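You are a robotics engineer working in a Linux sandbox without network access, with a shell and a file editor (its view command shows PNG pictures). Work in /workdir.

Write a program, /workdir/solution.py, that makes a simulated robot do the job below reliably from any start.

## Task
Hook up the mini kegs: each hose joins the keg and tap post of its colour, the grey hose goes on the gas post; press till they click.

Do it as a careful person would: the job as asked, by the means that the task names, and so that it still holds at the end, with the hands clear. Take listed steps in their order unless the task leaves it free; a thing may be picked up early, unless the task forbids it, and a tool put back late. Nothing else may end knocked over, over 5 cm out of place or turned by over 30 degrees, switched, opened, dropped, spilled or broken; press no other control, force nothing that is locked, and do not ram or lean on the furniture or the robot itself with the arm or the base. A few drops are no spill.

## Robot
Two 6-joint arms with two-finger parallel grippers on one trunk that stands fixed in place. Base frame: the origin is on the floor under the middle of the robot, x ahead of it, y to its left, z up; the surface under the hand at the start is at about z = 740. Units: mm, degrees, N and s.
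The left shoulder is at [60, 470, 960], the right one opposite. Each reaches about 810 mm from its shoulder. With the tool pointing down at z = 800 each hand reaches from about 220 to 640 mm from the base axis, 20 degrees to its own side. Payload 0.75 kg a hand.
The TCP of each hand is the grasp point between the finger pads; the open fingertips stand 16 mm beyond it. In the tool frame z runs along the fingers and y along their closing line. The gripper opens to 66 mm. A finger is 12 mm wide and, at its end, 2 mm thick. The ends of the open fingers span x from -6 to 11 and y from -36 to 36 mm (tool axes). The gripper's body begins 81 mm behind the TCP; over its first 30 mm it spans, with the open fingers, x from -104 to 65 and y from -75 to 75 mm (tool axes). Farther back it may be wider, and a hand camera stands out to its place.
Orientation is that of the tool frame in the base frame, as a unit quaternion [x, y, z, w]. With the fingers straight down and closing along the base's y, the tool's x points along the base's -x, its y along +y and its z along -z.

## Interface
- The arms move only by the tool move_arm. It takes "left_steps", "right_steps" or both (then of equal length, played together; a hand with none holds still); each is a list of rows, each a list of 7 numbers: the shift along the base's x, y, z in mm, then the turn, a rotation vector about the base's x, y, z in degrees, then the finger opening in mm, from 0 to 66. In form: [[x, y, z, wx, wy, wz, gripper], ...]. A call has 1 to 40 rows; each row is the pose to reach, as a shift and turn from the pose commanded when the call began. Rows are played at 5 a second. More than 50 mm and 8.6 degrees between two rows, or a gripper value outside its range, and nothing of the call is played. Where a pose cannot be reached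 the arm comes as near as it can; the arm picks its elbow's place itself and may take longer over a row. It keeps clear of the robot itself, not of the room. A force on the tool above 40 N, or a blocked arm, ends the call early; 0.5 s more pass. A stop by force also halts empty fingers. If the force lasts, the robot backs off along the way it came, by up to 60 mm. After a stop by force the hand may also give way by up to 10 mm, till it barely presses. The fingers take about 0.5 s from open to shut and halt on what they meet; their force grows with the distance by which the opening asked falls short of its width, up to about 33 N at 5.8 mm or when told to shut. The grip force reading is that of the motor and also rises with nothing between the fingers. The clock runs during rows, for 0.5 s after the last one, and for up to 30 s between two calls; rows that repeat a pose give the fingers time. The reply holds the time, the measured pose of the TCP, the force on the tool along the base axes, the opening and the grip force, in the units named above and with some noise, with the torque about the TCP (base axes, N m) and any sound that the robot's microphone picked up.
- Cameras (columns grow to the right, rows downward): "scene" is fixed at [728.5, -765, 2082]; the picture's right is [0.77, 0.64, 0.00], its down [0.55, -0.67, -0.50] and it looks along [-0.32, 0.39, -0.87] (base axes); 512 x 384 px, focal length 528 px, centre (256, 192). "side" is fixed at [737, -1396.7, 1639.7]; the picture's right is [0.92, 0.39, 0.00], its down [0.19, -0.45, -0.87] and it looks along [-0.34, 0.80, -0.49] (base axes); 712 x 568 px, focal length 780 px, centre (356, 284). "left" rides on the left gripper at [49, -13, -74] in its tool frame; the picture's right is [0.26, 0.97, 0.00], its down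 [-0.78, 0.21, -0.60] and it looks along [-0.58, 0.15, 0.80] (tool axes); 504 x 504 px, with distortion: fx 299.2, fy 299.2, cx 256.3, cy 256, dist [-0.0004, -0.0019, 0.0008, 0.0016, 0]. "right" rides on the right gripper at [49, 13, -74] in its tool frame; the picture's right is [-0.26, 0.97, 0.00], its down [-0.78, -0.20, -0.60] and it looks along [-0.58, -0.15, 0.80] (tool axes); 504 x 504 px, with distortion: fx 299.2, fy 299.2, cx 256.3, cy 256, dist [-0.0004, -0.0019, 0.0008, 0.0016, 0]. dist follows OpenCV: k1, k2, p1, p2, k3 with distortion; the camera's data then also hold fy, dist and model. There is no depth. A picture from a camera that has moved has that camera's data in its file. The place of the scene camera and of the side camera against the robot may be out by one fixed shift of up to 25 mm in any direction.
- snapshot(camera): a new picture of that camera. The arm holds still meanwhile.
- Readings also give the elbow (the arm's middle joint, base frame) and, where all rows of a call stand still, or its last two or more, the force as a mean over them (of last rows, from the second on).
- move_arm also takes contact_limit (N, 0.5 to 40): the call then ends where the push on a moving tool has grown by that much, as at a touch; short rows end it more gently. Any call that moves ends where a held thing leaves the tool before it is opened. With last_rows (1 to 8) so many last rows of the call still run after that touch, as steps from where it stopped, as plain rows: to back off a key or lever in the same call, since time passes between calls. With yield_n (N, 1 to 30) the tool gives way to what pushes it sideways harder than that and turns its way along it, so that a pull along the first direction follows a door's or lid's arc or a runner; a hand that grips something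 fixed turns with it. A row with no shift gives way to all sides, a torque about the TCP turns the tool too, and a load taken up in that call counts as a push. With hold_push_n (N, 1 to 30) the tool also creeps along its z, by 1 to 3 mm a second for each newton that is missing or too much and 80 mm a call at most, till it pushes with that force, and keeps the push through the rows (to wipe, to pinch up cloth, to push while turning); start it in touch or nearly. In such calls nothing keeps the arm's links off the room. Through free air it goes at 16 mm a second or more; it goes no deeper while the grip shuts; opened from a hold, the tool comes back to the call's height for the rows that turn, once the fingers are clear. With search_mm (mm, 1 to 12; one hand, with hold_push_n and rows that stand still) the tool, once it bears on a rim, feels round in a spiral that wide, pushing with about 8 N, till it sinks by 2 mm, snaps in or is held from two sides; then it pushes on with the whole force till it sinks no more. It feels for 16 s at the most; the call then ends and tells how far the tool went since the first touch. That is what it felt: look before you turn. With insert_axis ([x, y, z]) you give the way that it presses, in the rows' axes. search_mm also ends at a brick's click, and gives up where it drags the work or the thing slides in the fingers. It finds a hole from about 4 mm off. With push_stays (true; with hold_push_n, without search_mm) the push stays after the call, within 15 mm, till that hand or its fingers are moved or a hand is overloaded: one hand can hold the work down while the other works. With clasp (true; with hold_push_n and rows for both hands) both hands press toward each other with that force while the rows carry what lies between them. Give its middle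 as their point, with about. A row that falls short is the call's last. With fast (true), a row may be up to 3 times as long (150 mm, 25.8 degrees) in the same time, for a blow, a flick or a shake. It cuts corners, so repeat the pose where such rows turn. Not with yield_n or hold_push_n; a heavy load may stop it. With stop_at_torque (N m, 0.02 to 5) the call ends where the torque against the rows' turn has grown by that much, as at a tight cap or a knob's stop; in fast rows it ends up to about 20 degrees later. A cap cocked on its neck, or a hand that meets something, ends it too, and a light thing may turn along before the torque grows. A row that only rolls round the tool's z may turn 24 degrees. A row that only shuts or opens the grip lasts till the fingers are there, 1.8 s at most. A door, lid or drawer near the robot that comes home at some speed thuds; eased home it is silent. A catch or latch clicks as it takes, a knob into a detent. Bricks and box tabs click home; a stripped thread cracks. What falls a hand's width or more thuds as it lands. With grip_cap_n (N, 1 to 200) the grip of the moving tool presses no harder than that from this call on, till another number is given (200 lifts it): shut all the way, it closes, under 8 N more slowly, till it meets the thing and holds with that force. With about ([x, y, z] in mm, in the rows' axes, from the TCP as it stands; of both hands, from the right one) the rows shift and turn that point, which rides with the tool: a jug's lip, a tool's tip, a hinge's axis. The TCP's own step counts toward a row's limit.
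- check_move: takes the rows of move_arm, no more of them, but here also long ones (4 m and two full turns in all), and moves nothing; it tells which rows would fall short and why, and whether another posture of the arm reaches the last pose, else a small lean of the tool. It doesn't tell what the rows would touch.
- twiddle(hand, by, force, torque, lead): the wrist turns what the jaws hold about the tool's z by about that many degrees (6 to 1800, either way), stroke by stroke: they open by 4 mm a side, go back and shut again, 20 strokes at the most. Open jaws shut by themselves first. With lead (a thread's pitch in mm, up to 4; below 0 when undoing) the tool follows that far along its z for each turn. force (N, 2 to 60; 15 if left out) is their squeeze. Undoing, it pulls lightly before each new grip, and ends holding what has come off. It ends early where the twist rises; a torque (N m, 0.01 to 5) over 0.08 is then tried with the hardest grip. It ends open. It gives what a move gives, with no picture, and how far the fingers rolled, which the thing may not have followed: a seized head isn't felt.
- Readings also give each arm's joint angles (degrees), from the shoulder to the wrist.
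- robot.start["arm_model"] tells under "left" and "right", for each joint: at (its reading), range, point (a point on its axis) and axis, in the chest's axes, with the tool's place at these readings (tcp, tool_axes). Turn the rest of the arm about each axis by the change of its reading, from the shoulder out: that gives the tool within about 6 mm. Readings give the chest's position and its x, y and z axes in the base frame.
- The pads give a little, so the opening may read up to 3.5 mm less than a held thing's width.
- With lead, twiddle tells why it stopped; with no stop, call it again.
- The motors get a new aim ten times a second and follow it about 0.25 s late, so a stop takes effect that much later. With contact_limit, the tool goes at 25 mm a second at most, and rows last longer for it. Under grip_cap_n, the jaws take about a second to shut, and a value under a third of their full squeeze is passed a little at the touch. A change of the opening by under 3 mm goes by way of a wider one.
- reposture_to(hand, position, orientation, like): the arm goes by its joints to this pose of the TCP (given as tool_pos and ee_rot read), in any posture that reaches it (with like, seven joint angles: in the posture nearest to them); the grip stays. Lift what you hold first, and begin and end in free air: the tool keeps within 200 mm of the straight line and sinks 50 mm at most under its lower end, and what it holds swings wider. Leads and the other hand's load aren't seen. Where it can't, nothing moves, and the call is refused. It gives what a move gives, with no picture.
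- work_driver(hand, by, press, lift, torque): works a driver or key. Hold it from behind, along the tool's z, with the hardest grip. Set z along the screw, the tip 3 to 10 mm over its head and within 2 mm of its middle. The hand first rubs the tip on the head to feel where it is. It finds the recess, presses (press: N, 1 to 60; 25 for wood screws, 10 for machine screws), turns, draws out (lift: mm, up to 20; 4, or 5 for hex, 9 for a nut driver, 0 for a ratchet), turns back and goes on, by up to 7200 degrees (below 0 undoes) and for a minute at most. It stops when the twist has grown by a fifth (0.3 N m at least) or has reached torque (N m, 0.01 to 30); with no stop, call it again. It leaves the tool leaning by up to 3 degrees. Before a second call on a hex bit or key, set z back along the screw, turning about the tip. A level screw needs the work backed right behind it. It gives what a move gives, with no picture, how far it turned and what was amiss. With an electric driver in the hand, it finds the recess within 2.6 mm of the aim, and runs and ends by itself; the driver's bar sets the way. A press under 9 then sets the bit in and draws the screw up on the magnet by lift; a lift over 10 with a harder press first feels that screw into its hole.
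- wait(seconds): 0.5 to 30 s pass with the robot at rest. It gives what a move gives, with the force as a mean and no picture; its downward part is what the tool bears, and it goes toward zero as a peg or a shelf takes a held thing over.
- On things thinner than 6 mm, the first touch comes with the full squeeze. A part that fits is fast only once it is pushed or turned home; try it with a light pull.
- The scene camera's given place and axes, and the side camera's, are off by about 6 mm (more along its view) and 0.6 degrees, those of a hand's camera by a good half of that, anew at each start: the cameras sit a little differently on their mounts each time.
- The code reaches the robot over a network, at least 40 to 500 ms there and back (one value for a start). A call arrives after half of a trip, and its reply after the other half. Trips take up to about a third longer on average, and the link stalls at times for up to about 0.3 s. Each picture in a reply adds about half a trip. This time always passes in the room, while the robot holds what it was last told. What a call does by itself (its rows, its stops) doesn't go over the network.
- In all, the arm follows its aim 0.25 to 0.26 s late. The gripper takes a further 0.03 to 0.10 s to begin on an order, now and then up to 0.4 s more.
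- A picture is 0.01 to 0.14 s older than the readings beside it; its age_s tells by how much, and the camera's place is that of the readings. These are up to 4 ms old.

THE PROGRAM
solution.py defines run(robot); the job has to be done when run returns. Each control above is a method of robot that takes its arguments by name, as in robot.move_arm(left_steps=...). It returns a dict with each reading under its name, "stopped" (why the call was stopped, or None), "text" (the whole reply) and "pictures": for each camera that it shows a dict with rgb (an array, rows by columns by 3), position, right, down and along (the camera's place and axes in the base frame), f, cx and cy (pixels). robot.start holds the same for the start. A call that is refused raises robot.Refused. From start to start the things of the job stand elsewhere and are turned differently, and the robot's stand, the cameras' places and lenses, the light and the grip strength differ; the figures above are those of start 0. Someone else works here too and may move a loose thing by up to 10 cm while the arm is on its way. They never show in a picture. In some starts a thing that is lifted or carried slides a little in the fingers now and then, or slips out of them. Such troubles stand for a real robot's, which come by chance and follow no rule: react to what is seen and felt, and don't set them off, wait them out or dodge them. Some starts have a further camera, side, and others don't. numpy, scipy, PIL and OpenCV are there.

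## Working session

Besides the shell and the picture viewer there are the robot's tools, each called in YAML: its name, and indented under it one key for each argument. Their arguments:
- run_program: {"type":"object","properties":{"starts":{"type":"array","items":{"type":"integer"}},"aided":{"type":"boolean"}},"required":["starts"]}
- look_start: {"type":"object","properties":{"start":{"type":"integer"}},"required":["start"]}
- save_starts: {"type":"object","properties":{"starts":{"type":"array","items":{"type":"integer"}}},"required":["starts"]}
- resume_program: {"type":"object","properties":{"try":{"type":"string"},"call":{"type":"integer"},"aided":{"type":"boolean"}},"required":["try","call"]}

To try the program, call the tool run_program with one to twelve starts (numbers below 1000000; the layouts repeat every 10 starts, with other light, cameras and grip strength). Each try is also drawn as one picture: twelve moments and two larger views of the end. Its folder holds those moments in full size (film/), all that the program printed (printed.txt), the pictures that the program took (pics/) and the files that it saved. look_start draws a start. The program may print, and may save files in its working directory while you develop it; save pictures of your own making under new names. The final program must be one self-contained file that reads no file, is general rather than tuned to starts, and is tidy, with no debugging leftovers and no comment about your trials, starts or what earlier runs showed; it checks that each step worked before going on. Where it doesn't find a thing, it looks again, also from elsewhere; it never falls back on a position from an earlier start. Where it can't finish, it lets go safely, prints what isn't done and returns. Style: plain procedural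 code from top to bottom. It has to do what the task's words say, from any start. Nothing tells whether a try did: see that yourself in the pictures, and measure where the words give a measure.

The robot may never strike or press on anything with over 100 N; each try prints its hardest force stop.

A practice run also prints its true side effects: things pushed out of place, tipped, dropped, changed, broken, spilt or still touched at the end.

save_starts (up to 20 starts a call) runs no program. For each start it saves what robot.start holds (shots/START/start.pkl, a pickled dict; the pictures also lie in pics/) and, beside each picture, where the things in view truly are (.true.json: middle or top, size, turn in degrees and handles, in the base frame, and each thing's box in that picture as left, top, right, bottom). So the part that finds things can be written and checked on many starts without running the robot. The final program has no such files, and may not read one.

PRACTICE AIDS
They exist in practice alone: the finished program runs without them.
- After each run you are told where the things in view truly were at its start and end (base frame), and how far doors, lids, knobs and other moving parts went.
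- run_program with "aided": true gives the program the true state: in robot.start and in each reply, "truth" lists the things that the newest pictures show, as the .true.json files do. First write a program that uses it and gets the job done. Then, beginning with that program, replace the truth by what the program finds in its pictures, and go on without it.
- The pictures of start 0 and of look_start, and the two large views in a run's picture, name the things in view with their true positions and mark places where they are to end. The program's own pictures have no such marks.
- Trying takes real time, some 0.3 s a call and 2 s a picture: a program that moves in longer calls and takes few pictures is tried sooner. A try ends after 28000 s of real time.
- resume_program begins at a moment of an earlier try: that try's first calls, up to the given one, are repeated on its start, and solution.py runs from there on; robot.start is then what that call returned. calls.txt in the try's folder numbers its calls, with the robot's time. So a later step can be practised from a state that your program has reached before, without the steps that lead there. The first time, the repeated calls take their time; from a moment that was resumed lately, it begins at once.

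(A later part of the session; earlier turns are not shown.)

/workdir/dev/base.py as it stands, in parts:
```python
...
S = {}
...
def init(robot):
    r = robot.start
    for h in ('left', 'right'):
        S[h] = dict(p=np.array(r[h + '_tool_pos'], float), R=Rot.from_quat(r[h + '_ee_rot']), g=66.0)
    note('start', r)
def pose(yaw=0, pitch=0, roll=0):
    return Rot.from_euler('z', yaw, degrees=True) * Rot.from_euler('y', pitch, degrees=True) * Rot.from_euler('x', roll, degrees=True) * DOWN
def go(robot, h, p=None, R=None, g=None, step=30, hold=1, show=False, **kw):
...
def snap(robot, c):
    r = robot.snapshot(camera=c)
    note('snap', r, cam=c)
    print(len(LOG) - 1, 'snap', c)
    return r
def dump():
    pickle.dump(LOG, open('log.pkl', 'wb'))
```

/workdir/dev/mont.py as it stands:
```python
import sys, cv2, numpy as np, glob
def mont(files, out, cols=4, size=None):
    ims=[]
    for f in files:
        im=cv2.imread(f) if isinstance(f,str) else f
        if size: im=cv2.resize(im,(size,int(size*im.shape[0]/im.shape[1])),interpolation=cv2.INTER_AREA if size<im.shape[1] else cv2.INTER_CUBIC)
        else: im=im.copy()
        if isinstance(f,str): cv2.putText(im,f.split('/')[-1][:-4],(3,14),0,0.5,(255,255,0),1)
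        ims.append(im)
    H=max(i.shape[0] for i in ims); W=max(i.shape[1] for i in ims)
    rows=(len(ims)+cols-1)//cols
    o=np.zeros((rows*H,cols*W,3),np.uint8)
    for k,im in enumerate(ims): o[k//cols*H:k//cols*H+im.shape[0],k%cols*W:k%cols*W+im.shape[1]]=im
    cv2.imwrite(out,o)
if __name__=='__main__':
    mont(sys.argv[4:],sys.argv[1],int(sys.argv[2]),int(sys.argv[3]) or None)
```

View /workdir/v/a.png

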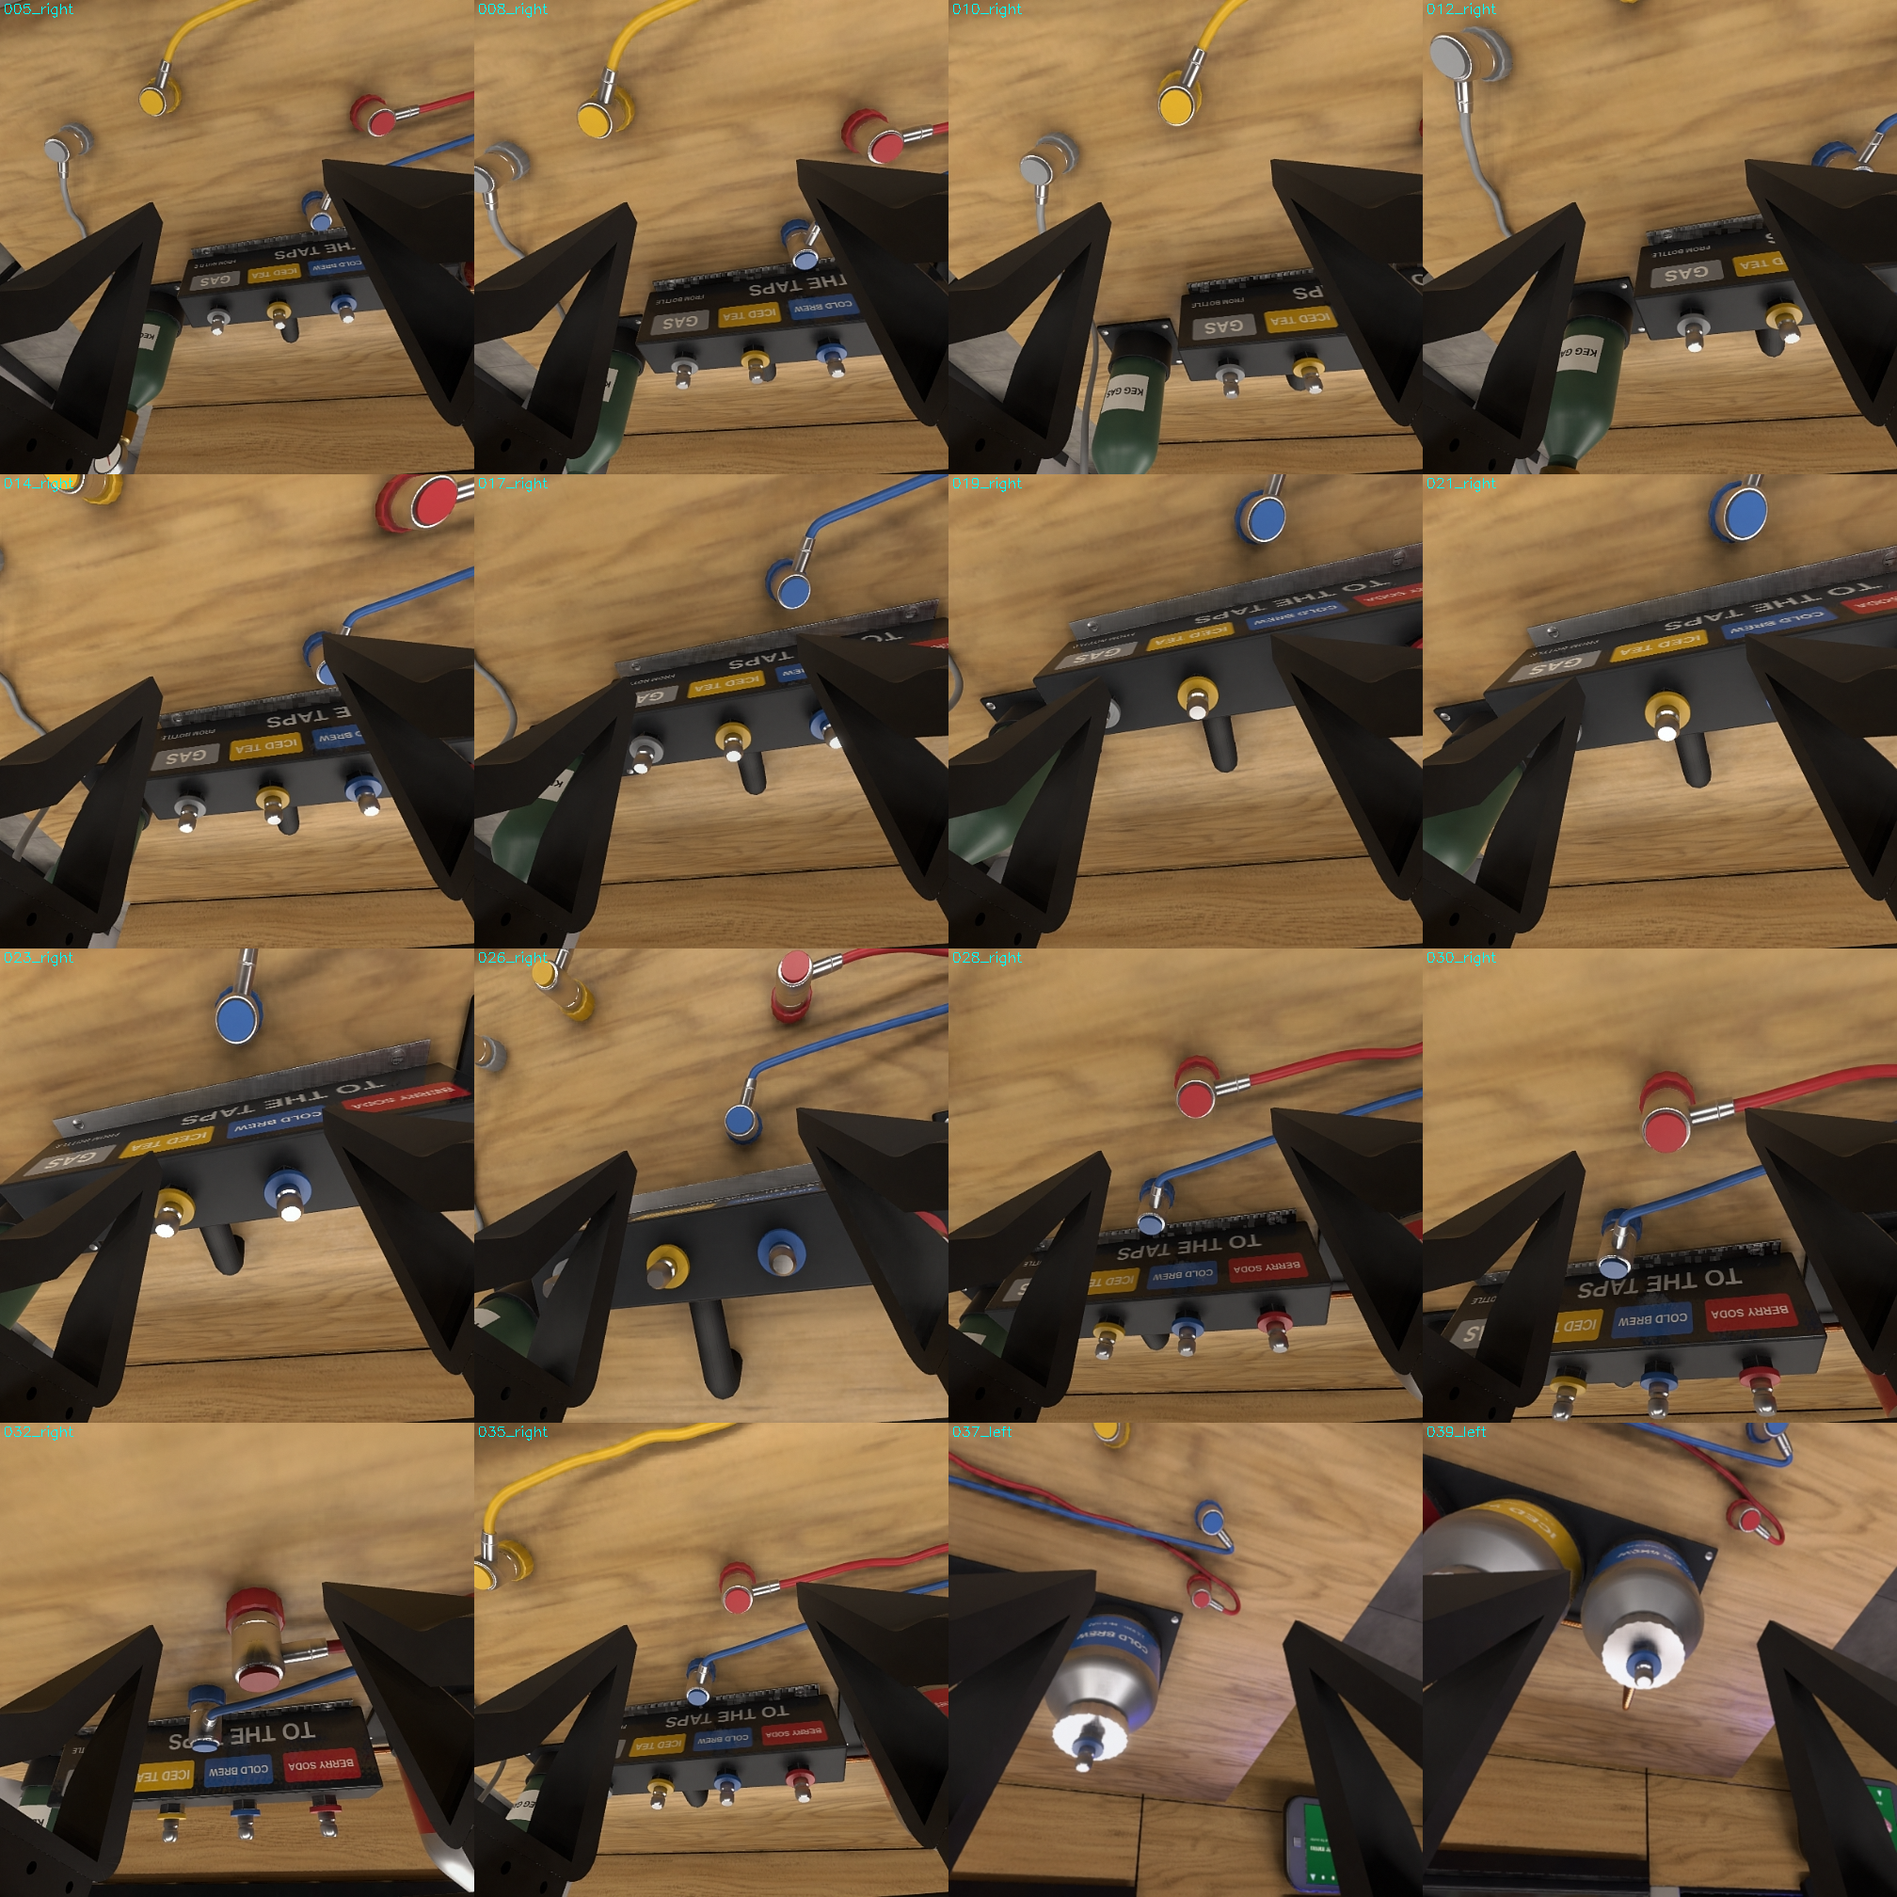

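```bash
cd /workdir; python3 - <<'EOF'
import cv2, numpy as np, sys
sys.path.insert(0,'dev')
from mont import mont
P='runs/002_start1/pics/'
def crop(f,x,y,r,z):
    im=cv2.imread(P+f+'.png')[max(0,y-r):y+r,max(0,x-r):x+r]
    return cv2.resize(im,None,fx=z,fy=z,interpolation=cv2.INTER_CUBIC)
mont([crop('032_right',285,235,75,4),crop('032_right',340,420,50,6),crop('030_right',350,454,50,6),crop('023_right',307,260,50,6),crop('039_left',235,250,60,5),crop('037_left',143,340,50,6)],'v/a.png',3)
import pickle
L=pickle.load(open('runs/002_start1/log.pkl','rb'))
print(L[4]['text']); print(L[4]['taken']); print({k:v for k,v in L[4]['pictures']['right'].items() if k!='rgb'}); print(L[4]['truth'])
print(L[37]['text'])
print(L[3].keys())
EOF
```

```text
taken

{'position': array([ 283.5, -237.3, 1020.6]), 'right': array([ 0.2584,  0.966 , -0.0039]), 'down': array([ 0.7792, -0.206 ,  0.592 ]), 'along': array([ 0.5711, -0.156 , -0.8059]), 'f': 299.2, 'cx': 256.3, 'cy': 256.0, 'fy': 299.2, 'dist': array([-0.0004, -0.0019,  0.0008,  0.0016,  0.    ]), 'model': 'radial', 'age_s': 0.018}
[{'name': 'yellow hose', 'centre': [257.0, -33.0, 752.0], 'corners': [[286.0, -312.0, 772.0], [280.0, 234.0, 772.0], [254.0, 225.0, 769.0], [280.0, -307.0, 773.0]], 'top_z': 773.0}, {'name': 'yellow hose plug', 'centre': [304.0, 233.0, 762.0], 'size': [29.0, 38.0, 45.0], 'yaw': -93.0, 'tilt': 0, 'foot_top_z': [740.0, 785.0]}, {'name': 'yellow hose plug', 'centre': [305.0, -327.0, 762.0], 'size': [29.0, 38.0, 45.0], 'yaw': -129.0, 'tilt': 0, 'foot_top_z': [740.0, 785.0]}, {'name': 'red hose', 'centre': [385.0, 161.0, 750.0], 'corners': [[438.0, 404.0, 762.0], [429.0, 402.0, 752.0], [360.0, -122.0, 772.0], [360.0, -122.0, 772.0]], 'top_z': 773.0}, {'name': 'red hose plug', 'centre': [430.0, 357.0, 762.0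], 'size': [29.0, 38.0, 45.0], 'yaw': 163.0, 'tilt': 0, 'foot_top_z': [740.0, 785.0]}, {'name': 'red hose plug', 'centre': [362.0, -146.0, 762.0], 'size': [29.0, 38.0, 45.0], 'yaw': -177.0, 'tilt': 0, 'foot_top_z': [740.0, 785.0]}, {'name': 'blue hose', 'centre': [394.0, 91.0, 755.0], 'corners': [[423.0, -191.0, 772.0], [376.0, 366.0, 769.0], [371.0, 369.0, 773.0], [417.0, -188.0, 773.0]], 'top_z': 773.0}, {'name': 'blue hose plug', 'centre': [354.0, 342.0, 762.0], 'size': [29.0, 38.0, 45.0], 'yaw': 149.0, 'tilt': 0, 'foot_top_z': [740.0, 785.0]}, {'name': 'blue hose plug', 'centre': [445.0, -201.0, 762.0], 'size': [29.0, 38.0, 45.0], 'yaw': -114.0, 'tilt': 0, 'foot_top_z': [740.0, 785.0]}, {'name': 'grey gas hose', 'centre': [477.0, -468.0, 800.0], 'corners': [[562.0, -445.0, 910.0], [562.0, -445.0, 910.0], [353.0, -448.0, 772.0], [353.0, -448.0, 772.0]], 'top_z': 912.0}, {'name': 'grey hose plug', 'centre': [332.0, -435.0, 762.0], 'size': [29.0, 38.0, 45.0], 'yaw': 59.0, 'tilt': 0, 'foot_top_z': [740.0, 785.0]}]
clock: 29.1
left_tool_pos: [481.0, 150.5, 992.1]
left_ee_rot: [-0.005, 0.995, -0.001, -0.103]
left_contact_force: [-4.9, 2.6, -3.2]
left_torque: [-0.72, -1.07, 0.19]
left_opening: 65.9
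left_grip_force: 0.1
left_joint angles: [34.6, 55.2, 0.0, 14.2, 8.0, 120.0, 38.5]
left_elbow: [291.3, 310.7, 1081.9]
left hand out of reach, approached as far as the arm can: row 3 (row 3: the arm is stretched; short by 1.0 mm and 7.0 degrees)
right_tool_pos: [326.5, -148.7, 892.8]
right_ee_rot: [0.002, 1.0, -0.007, -0.003]
right_contact_force: [0.2, 0.8, -4.0]
right_torque: [0.05, -0.15, 0.01]
right_opening: 66.0
right_grip_force: 0.2
right_joint angles: [50.5, 18.4, 0.0, 98.0, -0.3, 64.4, 50.7]
right_elbow: [157.0, -355.1, 1226.2]
left joints allow a turn about the tool's z of: [210.0, -130.0]
chest position: [-0.1, 0.1, 959.9]
chest axes: [[1.0, 0.0, 0.0], [0.0, 1.0, 0.0], [0.0, 0.0, 1.0]]
dict_keys(['stopped', 'text', 'clock', 'left_tool_pos', 'left_ee_rot', 'left_contact_force', 'left_torque', 'left_opening', 'left_grip_force', 'left_joint angles', 'left_elbow', 'right_tool_pos', 'right_ee_rot', 'right_contact_force', 'right_torque', 'right_opening', 'right_grip_force', 'right_joint angles', 'right_elbow', "right joints allow a turn about the tool's z of", 'chest position', 'chest axes', 'truth', 'pictures', 'kind', 'hand', 'cmd'])
```

View /workdir/v/a.png

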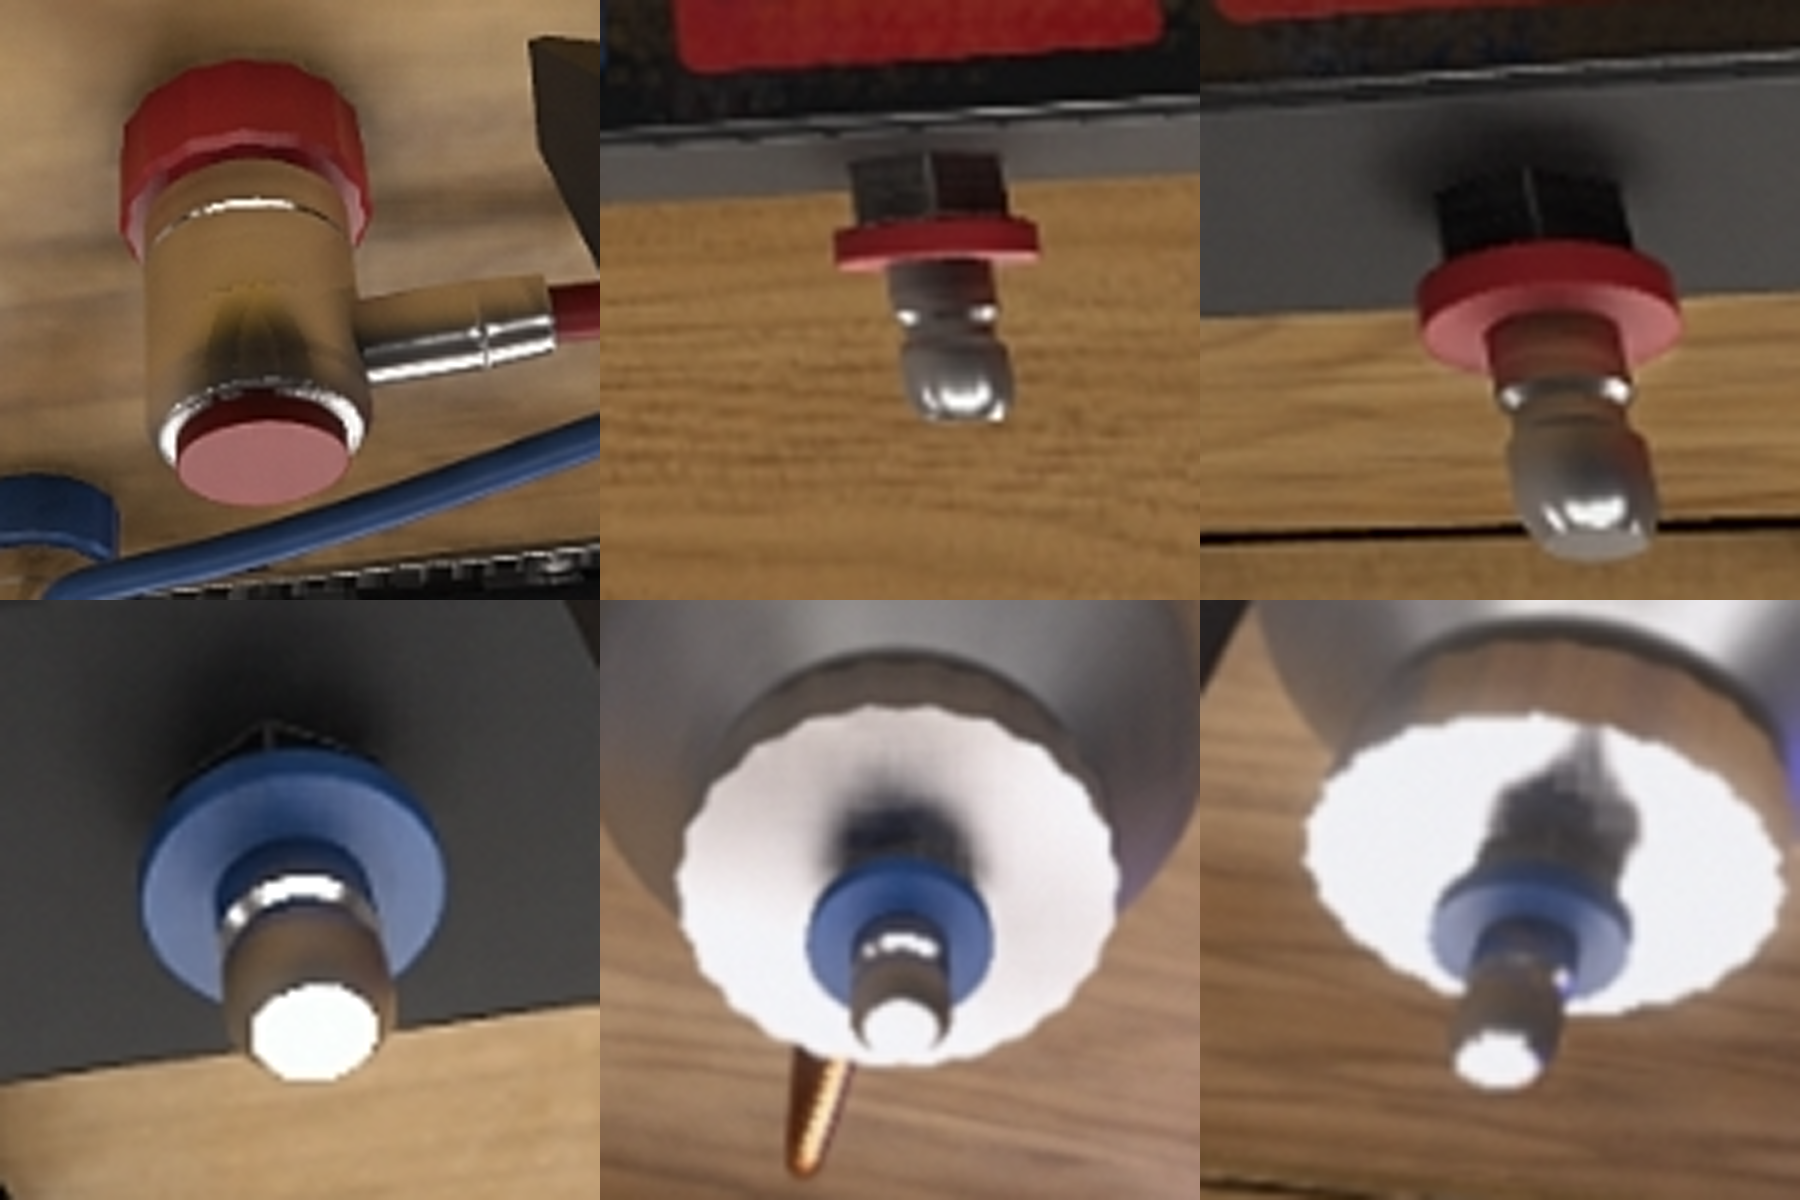

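```bash
cd /workdir; cat > dev/ba.py <<'EOF'
import cv2, numpy as np, pickle, sys
from scipy.spatial.transform import Rotation as Rot
from scipy.optimize import least_squares
from scipy.sparse import lil_matrix
def camR(p):
    M=np.array([p['right'],p['down'],p['along']]).T
    U,_,V=np.linalg.svd(M); return U@V
def proj(R,c,X,f=299.2):
    q=(np.atleast_2d(X)-c)@R
    return q[:,:2]/q[:,2:]*f+[256.3,256.0]-0.0
def capof(t):
    a=np.radians(t['yaw']-90)
    return np.array([t['centre'][0]-4.5*np.cos(a),t['centre'][1]-4.5*np.sin(a),785.0])
if __name__=='__main__':
    L=pickle.load(open(sys.argv[1]+'/log.pkl','rb'))
    for i,r in enumerate(L):
        if r['kind']!='snap': continue
        p=r['pictures'][r['cam']]
        im=p['rgb'][...,::-1].copy()
        for t in r['truth']:
            if 'plug' in t['name']:
                u=proj(camR(p),p['position'],capof(t))[0]
                if np.abs(u).max()<1000: cv2.drawMarker(im,(int(u[0]),int(u[1])),(0,255,0),0,10)
        cv2.imwrite('v/t_%03d.png'%i,im)
EOF
rm -f v/t_*; python3 dev/ba.py runs/002_start1; python3 dev/mont.py v/a.png 5 380 v/t_*.png
```

```text
(no output)
```

View /workdir/v/a.png

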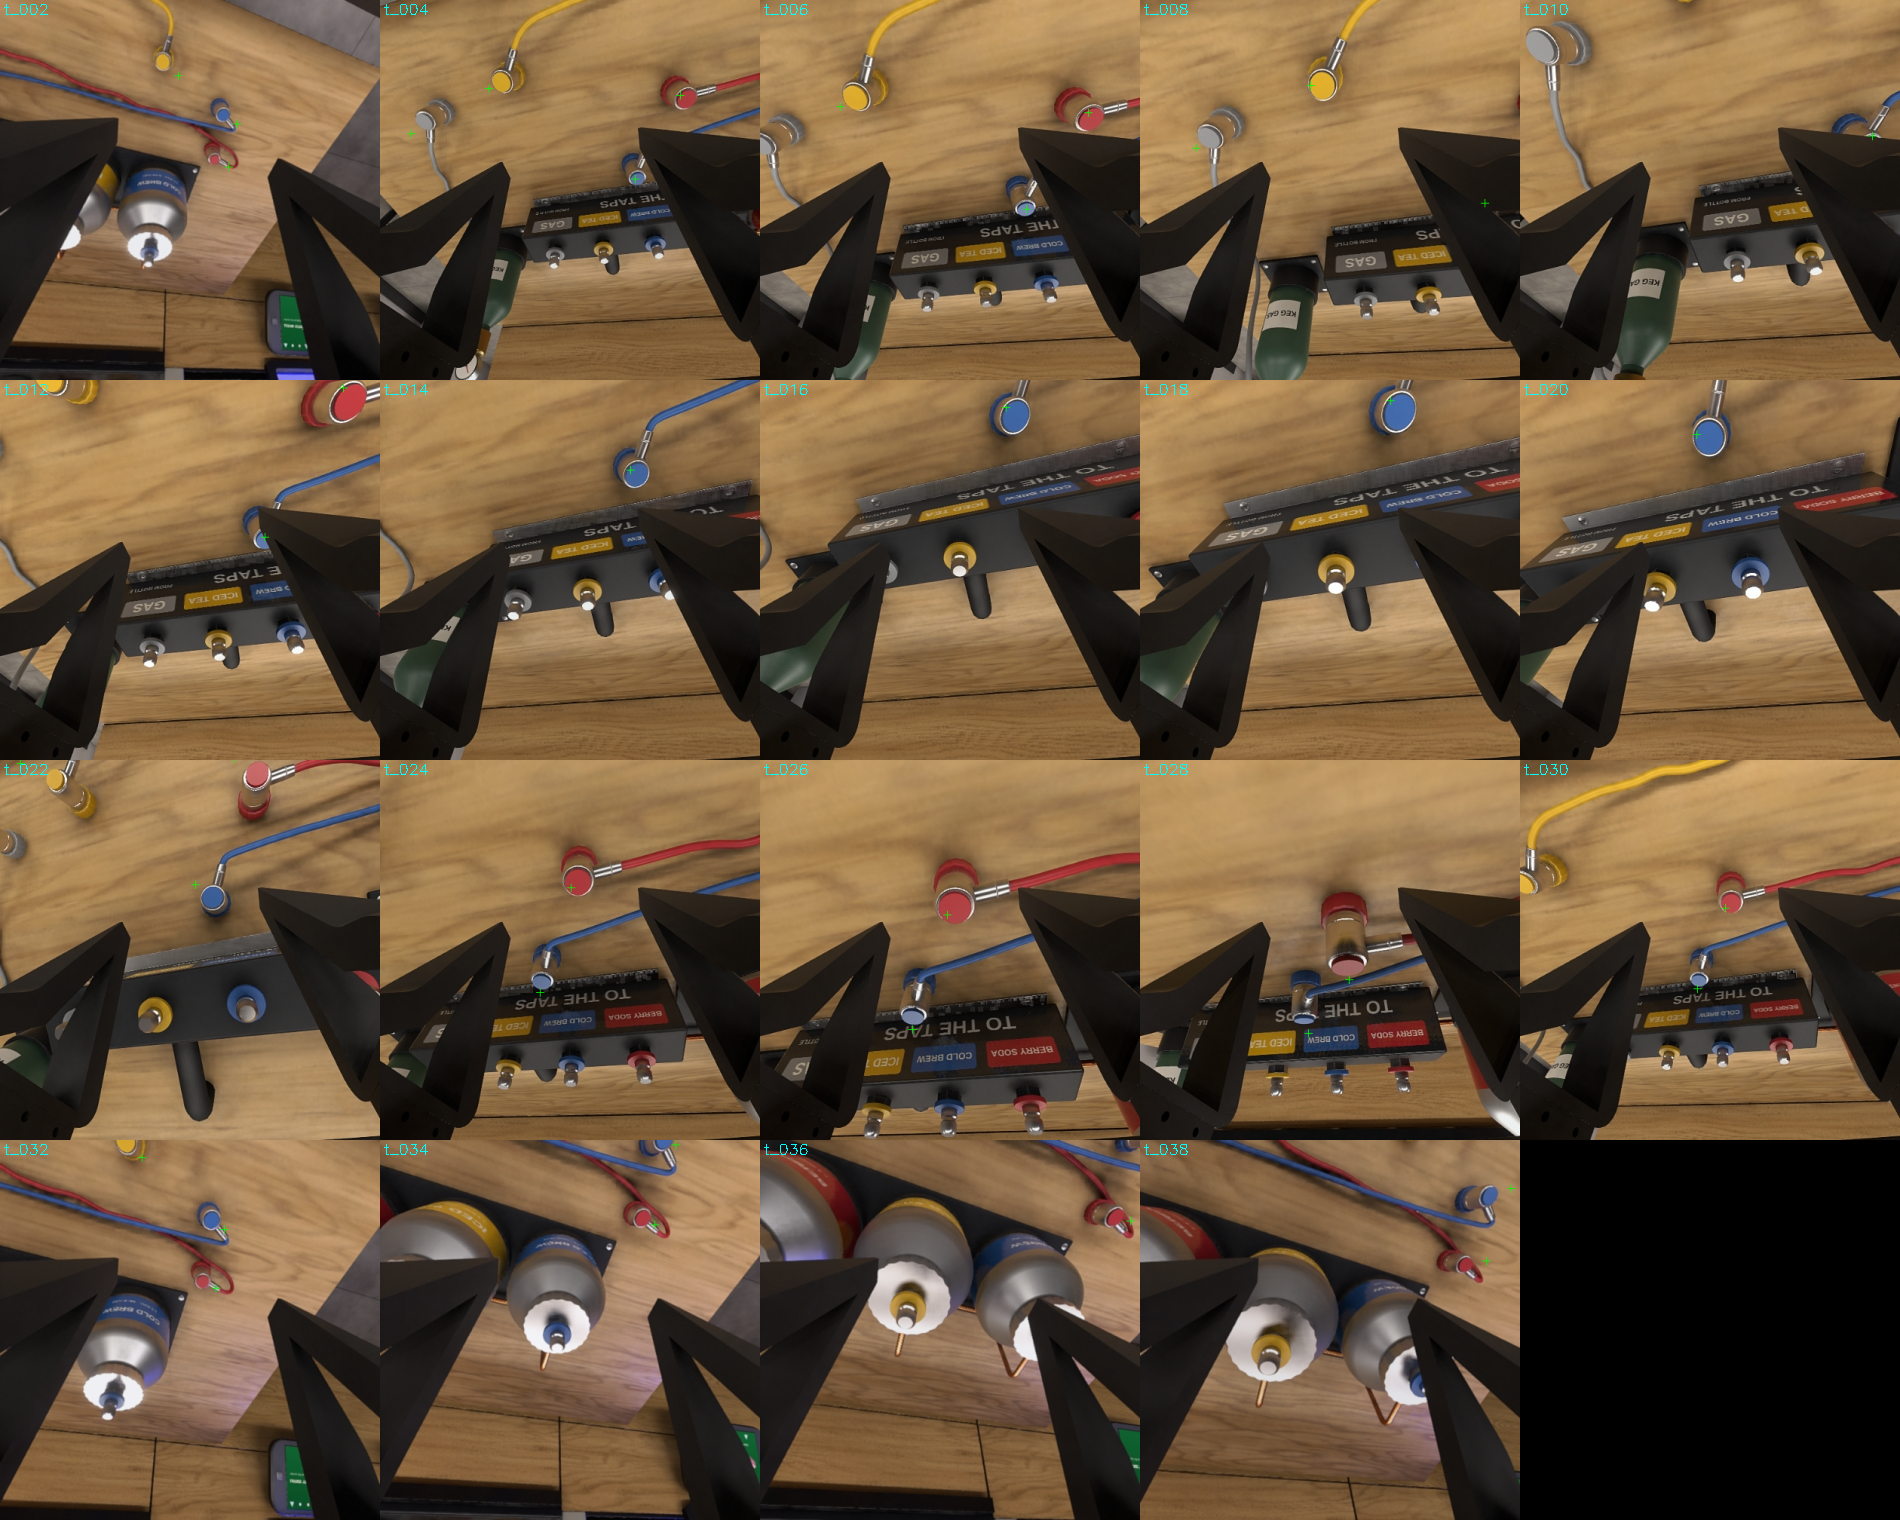

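```bash
cd /workdir; cat > dev/e2.py <<'EOF'
def run(robot):
    init(robot)
    rng = np.random.default_rng(1)
    go(robot, 'left', [300, 350, 1060], pose())
    for k in range(22):
        p = [rng.uniform(280, 480), rng.uniform(-400, -120), rng.uniform(900, 1010)]
        if k % 2: p = S['right']['p'] + rng.uniform(-25, 25, 3)
        R = pose(rng.uniform(-70, 70), rng.uniform(-5, 15), rng.uniform(-8, 8)) if k % 4 == 0 else S['right']['R']
        r = go(robot, 'right', p, R); snap(robot, 'right')
    go(robot, 'right', [300, -350, 1060], pose())
    for k in range(22):
        p = [rng.uniform(280, 450), rng.uniform(50, 350), rng.uniform(980, 1040)]
        if k % 2: p = S['left']['p'] + rng.uniform(-25, 25, 3)
        R = pose(rng.uniform(-70, 70), rng.uniform(-5, 15), rng.uniform(-8, 8)) if k % 4 == 0 else S['left']['R']
        r = go(robot, 'left', p, R); snap(robot, 'left')
    dump()
EOF
cat dev/base.py dev/e2.py > solution.py
```

```text
(no output)
```

run_program:
  starts: [3,5,17]
  aided: true

```text
start 3: the program ran to its end; ended at 95 s after 90 calls; force stops 0; side effects: none; picture: runs/003_start3/film.png
truly, at the start (base frame, mm): yellow hose middle [311.0, -130.0, 754.0]; yellow hose plug middle [306.0, 178.0, 763.0], turned -32.0 degrees; yellow hose plug middle [312.0, -382.0, 762.0], turned 38.0 degrees; red hose middle [356.0, 92.0, 754.0]; red hose plug middle [305.0, 346.0, 762.0], turned -95.0 degrees; red hose plug middle [462.0, -202.0, 763.0], turned -153.0 degrees; blue hose middle [422.0, 4.0, 757.0]; blue hose plug middle [358.0, 289.0, 763.0], turned 79.0 degrees; blue hose plug middle [450.0, -257.0, 762.0], turned 5.0 degrees; grey gas hose middle [463.0, -397.0, 816.0]; grey hose plug middle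 [452.0, -301.0, 762.0], turned -123.0 degrees
truly, at the end (base frame, mm): yellow hose middle [311.0, -130.0, 754.0]; yellow hose plug middle [306.0, 178.0, 763.0], turned -32.0 degrees; yellow hose plug middle [312.0, -382.0, 762.0], turned 38.0 degrees; red hose middle [356.0, 92.0, 754.0]; red hose plug middle [305.0, 346.0, 762.0], turned -95.0 degrees; red hose plug middle [462.0, -202.0, 763.0], turned -153.0 degrees; blue hose middle [422.0, 4.0, 757.0]; blue hose plug middle [358.0, 289.0, 763.0], turned 79.0 degrees; blue hose plug middle [450.0, -257.0, 762.0], turned 5.0 degrees; grey gas hose middle [463.0, -397.0, 816.0]; grey hose plug middle [452.0, -301.0, 762.0], turned -123.0 degrees
 t 60.7 cmd [ 346.4  148.8 1035.5] err [-2.   3.5  4.1] [-0.1 -0.3  0.3] F [-6.5, 7.1, -4.4] open 65.9 0.1 None []
54 snap left
55 left t 62.7 cmd [397.2 200.1 984.6] err [ 0.4  1.4 -3.6] [0.3 1.  0.1] F [7.7, -6.5, 1.1] open 65.9 0.1 None []
56 snap left
57 left t 64.2 cmd [410.7 201.4 967.1] err [-1.   3.   6.6] [-0.4 -0.   0. ] F [-0.1, 0.7, 3.0] open 65.9 0.2 None []
58 snap left
59 left t 66.0 cmd [444.  170.5 997.7] err [-1.4  6.3  4. ] [-0.5  0.3  0. ] F [-8.5, 6.9, -3.1] open 65.9 0.1 None []
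60 snap left
61 left t 67.5 cmd [428.4 165.1 984.3] err [ 0.7  3.6 -6.1] [ 0.2  1.1 -0.1] F [10.3, -8.0, 1.2] open 65.9 0.0 None []
62 snap left
63 left t 69.6 cmd [ 423.   167.  1038.5] err [-1.1  2.6  2. ] [ 0.  -0.3 -0.1] F [-10.0, 7.5, -4.6] open 65.9 0.1 None []
64 snap left
65 left t 71.3 cmd [ 408.1  191.4 1051.4] err [ 3.9 -0.1 -6.5] [0.6 0.7 0.1] F [11.8, -8.4, 4.1] open 65.9 0.1 None []
66 snap left
67 left t 73.4 cmd [ 341.2  242.5 1002.9] err [-1.5 -0.1  0.5] [0.3 0.4 0. ] F [7.4, -5.4, 1.3] open 65.9 0.1 None []
68 snap left
69 left t 74.9 cmd [340.8 266.  992.1] err [-0.1  0.7  1.4] [0.1 0.5 0.1] F [7.6, -5.1, 1.4] open 65.9 0.1 None []
70 snap left
71 left t 77.4 cmd [407.2 182.8 992.6] err [-4.   1.9  1.8] [ 0.4 -0.3 -0.6] F [-6.7, 6.1, -2.4] open 65.9 0.1 None []
72 snap left
73 left t 78.9 cmd [412.5 198.1 999.1] err [ 0.   1.4 -4.4] [ 1.   0.3 -0.1] F [2.7, -1.9, -2.3] open 65.9 0.1 None []
74 snap left
75 left t 81.0 cmd [341.7 278.2 981.6] err [-2.   0.8 -0.2] [ 0.8 -0.   0. ] F [6.5, -5.8, 0.5] open 65.9 0.0 None []
76 snap left
77 left t 82.5 cmd [323.  264.4 984.7] err [-0.7  0.9  1. ] [ 0.6 -0.4 -0.1] F [6.1, -4.3, 0.5] open 65.9 0.0 None []
78 snap left
79 left t 84.4 cmd [ 345.9  287.5 1016.3] err [-2.9  2.1  2. ] [-0.  -0.5 -0.1] F [-5.7, 2.5, -3.7] open 65.9 0.0 None []
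80 snap left
81 left t 86.1 cmd [ 324.7  310.6 1018.3] err [ 0.9 -0.5  2.3] [ 0.5 -0.2  0.3] F [6.3, -3.8, 1.5] open 65.9 0.0 None []
82 snap left
83 left t 88.4 cmd [ 411.6  208.8 1016.7] err [-0.4  3.6  2.5] [ 0.7 -0.6  0.3] F [-8.2, 5.5, -4.1] open 65.9 0.0 None []
84 snap left
85 left t 90.0 cmd [ 415.1  191.7 1039.3] err [1.6 2.7 4.3] [ 0.6 -0.5  0.2] F [-9.5, 5.7, -5.0] open 65.9 0.0 None []
86 snap left
87 left t 92.5 cmd [306.2 203.1 988.6] err [ 2.2 -1.6  1.9] [0.3 0.4 0.3] F [6.7, -5.8, 1.9] open 65.9 0.1 None []
88 snap left
89 left t 94.1 cmd [ 308.1  200.6 1011.5] err [-0.1  1.3 -1.2] [0.7 0.6 0.3] F [1.0, -0.4, -4.9] open 65.9 0.1 None []
90 snap left

start 5: the program ran to its end; ended at 104 s after 90 calls; force stops 0; side effects: none; picture: runs/003_start5/film.png
truly, at the start (base frame, mm): yellow hose middle [280.0, -115.0, 749.0]; yellow hose plug middle [311.0, 178.0, 762.0], turned 25.0 degrees; yellow hose plug middle [304.0, -378.0, 762.0], turned -109.0 degrees; red hose middle [395.0, -34.0, 751.0]; red hose plug middle [371.0, 247.0, 762.0], turned 90.0 degrees; red hose plug middle [408.0, -287.0, 762.0], turned -42.0 degrees; blue hose middle [455.0, 59.0, 753.0]; blue hose plug middle [358.0, 290.0, 762.0], turned 101.0 degrees; blue hose plug middle [450.0, -248.0, 762.0], turned 178.0 degrees; grey gas hose middle [519.0, -472.0, 801.0]; grey hose plug middle [425.0, -394.0, 762.0], turned 100.0 degrees
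truly, at the end (base frame, mm): yellow hose middle [280.0, -115.0, 749.0]; yellow hose plug middle [311.0, 178.0, 762.0], turned 25.0 degrees; yellow hose plug middle [304.0, -378.0, 762.0], turned -109.0 degrees; red hose middle [395.0, -34.0, 751.0]; red hose plug middle [371.0, 247.0, 762.0], turned 90.0 degrees; red hose plug middle [408.0, -287.0, 762.0], turned -42.0 degrees; blue hose middle [455.0, 59.0, 753.0]; blue hose plug middle [358.0, 290.0, 762.0], turned 101.0 degrees; blue hose plug middle [450.0, -248.0, 762.0], turned 178.0 degrees; grey gas hose middle [519.0, -472.0, 801.0]; grey hose plug middle [425.0, -394.0, 762.0], turned 100.0 degrees
.5 cmd [ 346.4  148.8 1035.5] err [-1.4  2.1  2.4] [-0.1 -0.2  0.3] F [-7.6, 6.2, -4.5] open 65.7 0.0 None []
54 snap left
55 left t 68.7 cmd [397.2 200.1 984.6] err [ 0.8 -0.2 -6.4] [0.4 1.3 0.1] F [8.9, -6.0, 0.7] open 65.7 0.1 None []
56 snap left
57 left t 70.4 cmd [410.7 201.4 967.1] err [-1.   0.6  3.5] [-0.3  0.1  0.2] F [-0.5, 0.1, 2.5] open 65.7 0.0 None []
58 snap left
59 left t 72.3 cmd [444.  170.5 997.7] err [-2.3  2.3  0.6] [-0.4  0.3  0.1] F [-8.1, 6.8, -3.3] open 65.7 0.1 None []
60 snap left
61 left t 74.1 cmd [428.4 165.1 984.3] err [-0.9  1.  -8.3] [ 0.4  1.5 -0. ] F [10.3, -7.6, 1.0] open 65.7 0.1 None []
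62 snap left
63 left t 76.5 cmd [ 423.   167.  1038.5] err [-1.2  1.   0.6] [-0.  -0.2 -0.2] F [-8.7, 6.7, -5.1] open 65.7 0.1 None []
64 snap left
65 left t 78.4 cmd [ 408.1  191.4 1051.4] err [ 1.1 -1.1 -6. ] [0.6 0.8 0.1] F [11.1, -8.5, 4.1] open 65.7 0.1 None []
66 snap left
67 left t 80.7 cmd [ 341.2  242.5 1002.9] err [-0.3 -1.4 -1.2] [ 0.4  0.5 -0. ] F [7.7, -6.1, 1.9] open 65.7 0.1 None []
68 snap left
69 left t 82.4 cmd [340.8 266.  992.1] err [-1.2 -0.9 -0.8] [0.1 0.6 0. ] F [7.6, -4.0, 0.9] open 65.7 0.1 None []
70 snap left
71 left t 85.2 cmd [407.2 182.8 992.6] err [-1.8  2.6  2. ] [ 0.2 -0.4 -0.2] F [-5.4, 5.1, -2.3] open 65.7 0.1 None []
72 snap left
73 left t 86.9 cmd [412.5 198.1 999.1] err [ 0.5  0.3 -4.4] [ 0.8 -0.   0. ] F [3.5, -4.2, -1.6] open 65.7 0.1 None []
74 snap left
75 left t 89.2 cmd [341.7 278.2 981.6] err [-1.4 -1.  -1.7] [ 0.7  0.1 -0.1] F [6.0, -5.2, 1.7] open 65.7 0.0 None []
76 snap left
77 left t 91.0 cmd [323.  264.4 984.7] err [ 0.4 -1.1 -0.4] [ 0.5 -0.2 -0.2] F [5.6, -5.1, -0.6] open 65.7 0.0 None []
78 snap left
79 left t 93.1 cmd [ 345.9  287.5 1016.3] err [-1.7  1.   3. ] [ 0.4 -0.5  0. ] F [-6.4, 2.9, -3.5] open 65.7 0.0 None []
80 snap left
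81 left t 95.1 cmd [ 324.7  310.6 1018.3] err [ 2.3 -0.8  1.6] [ 0.3 -0.1  0. ] F [6.0, -3.8, 1.2] open 65.7 0.1 None []
82 snap left
83 left t 97.5 cmd [ 411.6  208.8 1016.7] err [0.3 3.2 2.1] [ 0.4 -0.6  0. ] F [-8.4, 5.2, -3.2] open 65.7 0.1 None []
84 snap left
85 left t 99.2 cmd [ 415.1  191.7 1039.3] err [0.4 2.1 0.5] [ 0.4 -0.5 -0.1] F [-9.5, 5.8, -4.0] open 65.7 0.0 None []
86 snap left
87 left t 101.7 cmd [306.2 203.1 988.6] err [-0.8  1.3 -1.5] [0.5 0.4 0.3] F [6.1, -6.6, 1.3] open 65.7 0.0 None []
88 snap left
89 left t 103.5 cmd [ 308.1  200.6 1011.5] err [-2.   1.9 -5.2] [ 0.7  0.6 -0.1] F [1.1, -0.9, -3.9] open 65.7 0.1 None []
90 snap left

start 17: the program ran to its end; ended at 74 s after 90 calls; force stops 0; side effects: none; picture: runs/003_start17/film.png
truly, at the start (base frame, mm): yellow hose middle [333.0, -23.0, 749.0]; yellow hose plug middle [323.0, 275.0, 762.0], turned -8.0 degrees; yellow hose plug middle [453.0, -290.0, 762.0], turned -138.0 degrees; red hose middle [336.0, -67.0, 754.0]; red hose plug middle [366.0, 243.0, 763.0], turned -18.0 degrees; red hose plug middle [363.0, -317.0, 762.0], turned -58.0 degrees; blue hose middle [475.0, 190.0, 754.0]; blue hose plug middle [419.0, 465.0, 762.0], turned 74.0 degrees; blue hose plug middle [432.0, -76.0, 762.0], turned 83.0 degrees; grey gas hose middle [417.0, -448.0, 821.0]; grey hose plug middle [343.0, -393.0, 762.0], turned -111.0 degrees
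truly, at the end (base frame, mm): yellow hose middle [333.0, -23.0, 749.0]; yellow hose plug middle [323.0, 275.0, 762.0], turned -8.0 degrees; yellow hose plug middle [453.0, -290.0, 762.0], turned -138.0 degrees; red hose middle [336.0, -67.0, 754.0]; red hose plug middle [366.0, 243.0, 763.0], turned -18.0 degrees; red hose plug middle [363.0, -317.0, 762.0], turned -58.0 degrees; blue hose middle [475.0, 190.0, 754.0]; blue hose plug middle [419.0, 465.0, 762.0], turned 74.0 degrees; blue hose plug middle [432.0, -76.0, 762.0], turned 83.0 degrees; grey gas hose middle [417.0, -448.0, 821.0]; grey hose plug middle [343.0, -393.0, 762.0], turned -111.0 degrees
eft t 49.0 cmd [ 346.4  148.8 1035.5] err [0.5 0.9 2.2] [-0.3  0.   0.2] F [-7.6, 7.3, -4.5] open 65.9 0.1 None []
54 snap left
55 left t 50.4 cmd [397.2 200.1 984.6] err [ 1.1  1.3 -3.7] [0.2 1.1 0.2] F [8.4, -5.8, 1.1] open 65.9 0.1 None []
56 snap left
57 left t 51.5 cmd [410.7 201.4 967.1] err [-0.8  1.7  6.2] [-0.4 -0.1  0.2] F [0.4, -0.9, 3.5] open 65.9 0.0 None []
58 snap left
59 left t 52.8 cmd [444.  170.5 997.7] err [-1.2  1.7  0.4] [-0.3  0.2  0.2] F [-8.5, 6.7, -3.1] open 65.9 0.1 None []
60 snap left
61 left t 53.8 cmd [428.4 165.1 984.3] err [ 0.8 -0.6 -9.4] [ 0.4  1.2 -0.1] F [11.0, -7.4, 1.5] open 65.9 0.0 None []
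62 snap left
63 left t 55.6 cmd [ 423.   167.  1038.5] err [-0.5  0.9  0.1] [-0.3  0.1 -0.1] F [-11.5, 7.1, -5.2] open 65.9 0.0 None []
64 snap left
65 left t 56.8 cmd [ 408.1  191.4 1051.4] err [ 1.3 -1.3 -7.3] [0.6 0.9 0.2] F [11.1, -7.8, 4.3] open 65.9 0.1 None []
66 snap left
67 left t 58.5 cmd [ 341.2  242.5 1002.9] err [ 0.1 -0.5 -0.6] [0.3 0.5 0.1] F [8.4, -6.5, 1.3] open 65.9 0.0 None []
68 snap left
69 left t 59.5 cmd [340.8 266.  992.1] err [-0.1  0.5 -0.5] [0.  0.7 0.2] F [8.0, -4.6, 1.5] open 65.9 0.0 None []
70 snap left
71 left t 61.6 cmd [407.2 182.8 992.6] err [-1.5  2.3  1.7] [ 0.4 -0.3  0. ] F [-6.7, 6.6, -3.5] open 65.9 0.0 None []
72 snap left
73 left t 62.6 cmd [412.5 198.1 999.1] err [ 1.7 -0.9 -5. ] [ 0.7 -0.1  0.1] F [7.8, -6.6, 1.0] open 65.9 0.1 None []
74 snap left
75 left t 64.3 cmd [341.7 278.2 981.6] err [-0.3 -2.9  0.2] [0.7 0.1 0. ] F [7.0, -5.8, 1.7] open 65.9 0.0 None []
76 snap left
77 left t 65.3 cmd [323.  264.4 984.7] err [ 1.8 -2.2  0.7] [ 0.4 -0.3 -0.1] F [5.8, -4.4, -0.6] open 65.9 0.1 None []
78 snap left
79 left t 66.8 cmd [ 345.9  287.5 1016.3] err [-1.8  1.   2.8] [ 0.3 -0.8  0.2] F [-6.8, 3.1, -3.6] open 65.9 0.0 None []
80 snap left
81 left t 68.1 cmd [ 324.7  310.6 1018.3] err [ 1.9 -2.2  0.7] [ 0.3 -0.1  0.2] F [7.5, -3.4, 1.1] open 65.9 0.0 None []
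82 snap left
83 left t 69.9 cmd [ 411.6  208.8 1016.7] err [-2.8  2.8  1. ] [ 0.4 -0.3  0.3] F [-8.2, 5.2, -4.3] open 65.9 0.1 None []
84 snap left
85 left t 71.0 cmd [ 415.1  191.7 1039.3] err [-1.6  2.1  1.1] [ 0.4 -0.3  0.2] F [-8.9, 5.5, -4.5] open 65.9 0.0 None []
86 snap left
87 left t 72.8 cmd [306.2 203.1 988.6] err [-0.8  0.9 -0.8] [0.5 0.3 0.4] F [6.1, -6.1, 2.1] open 65.9 0.0 None []
88 snap left
89 left t 73.9 cmd [ 308.1  200.6 1011.5] err [-1.2  1.9 -5.2] [0.8 0.5 0.3] F [0.5, -0.9, -5.5] open 65.9 0.1 None []
90 snap left
```

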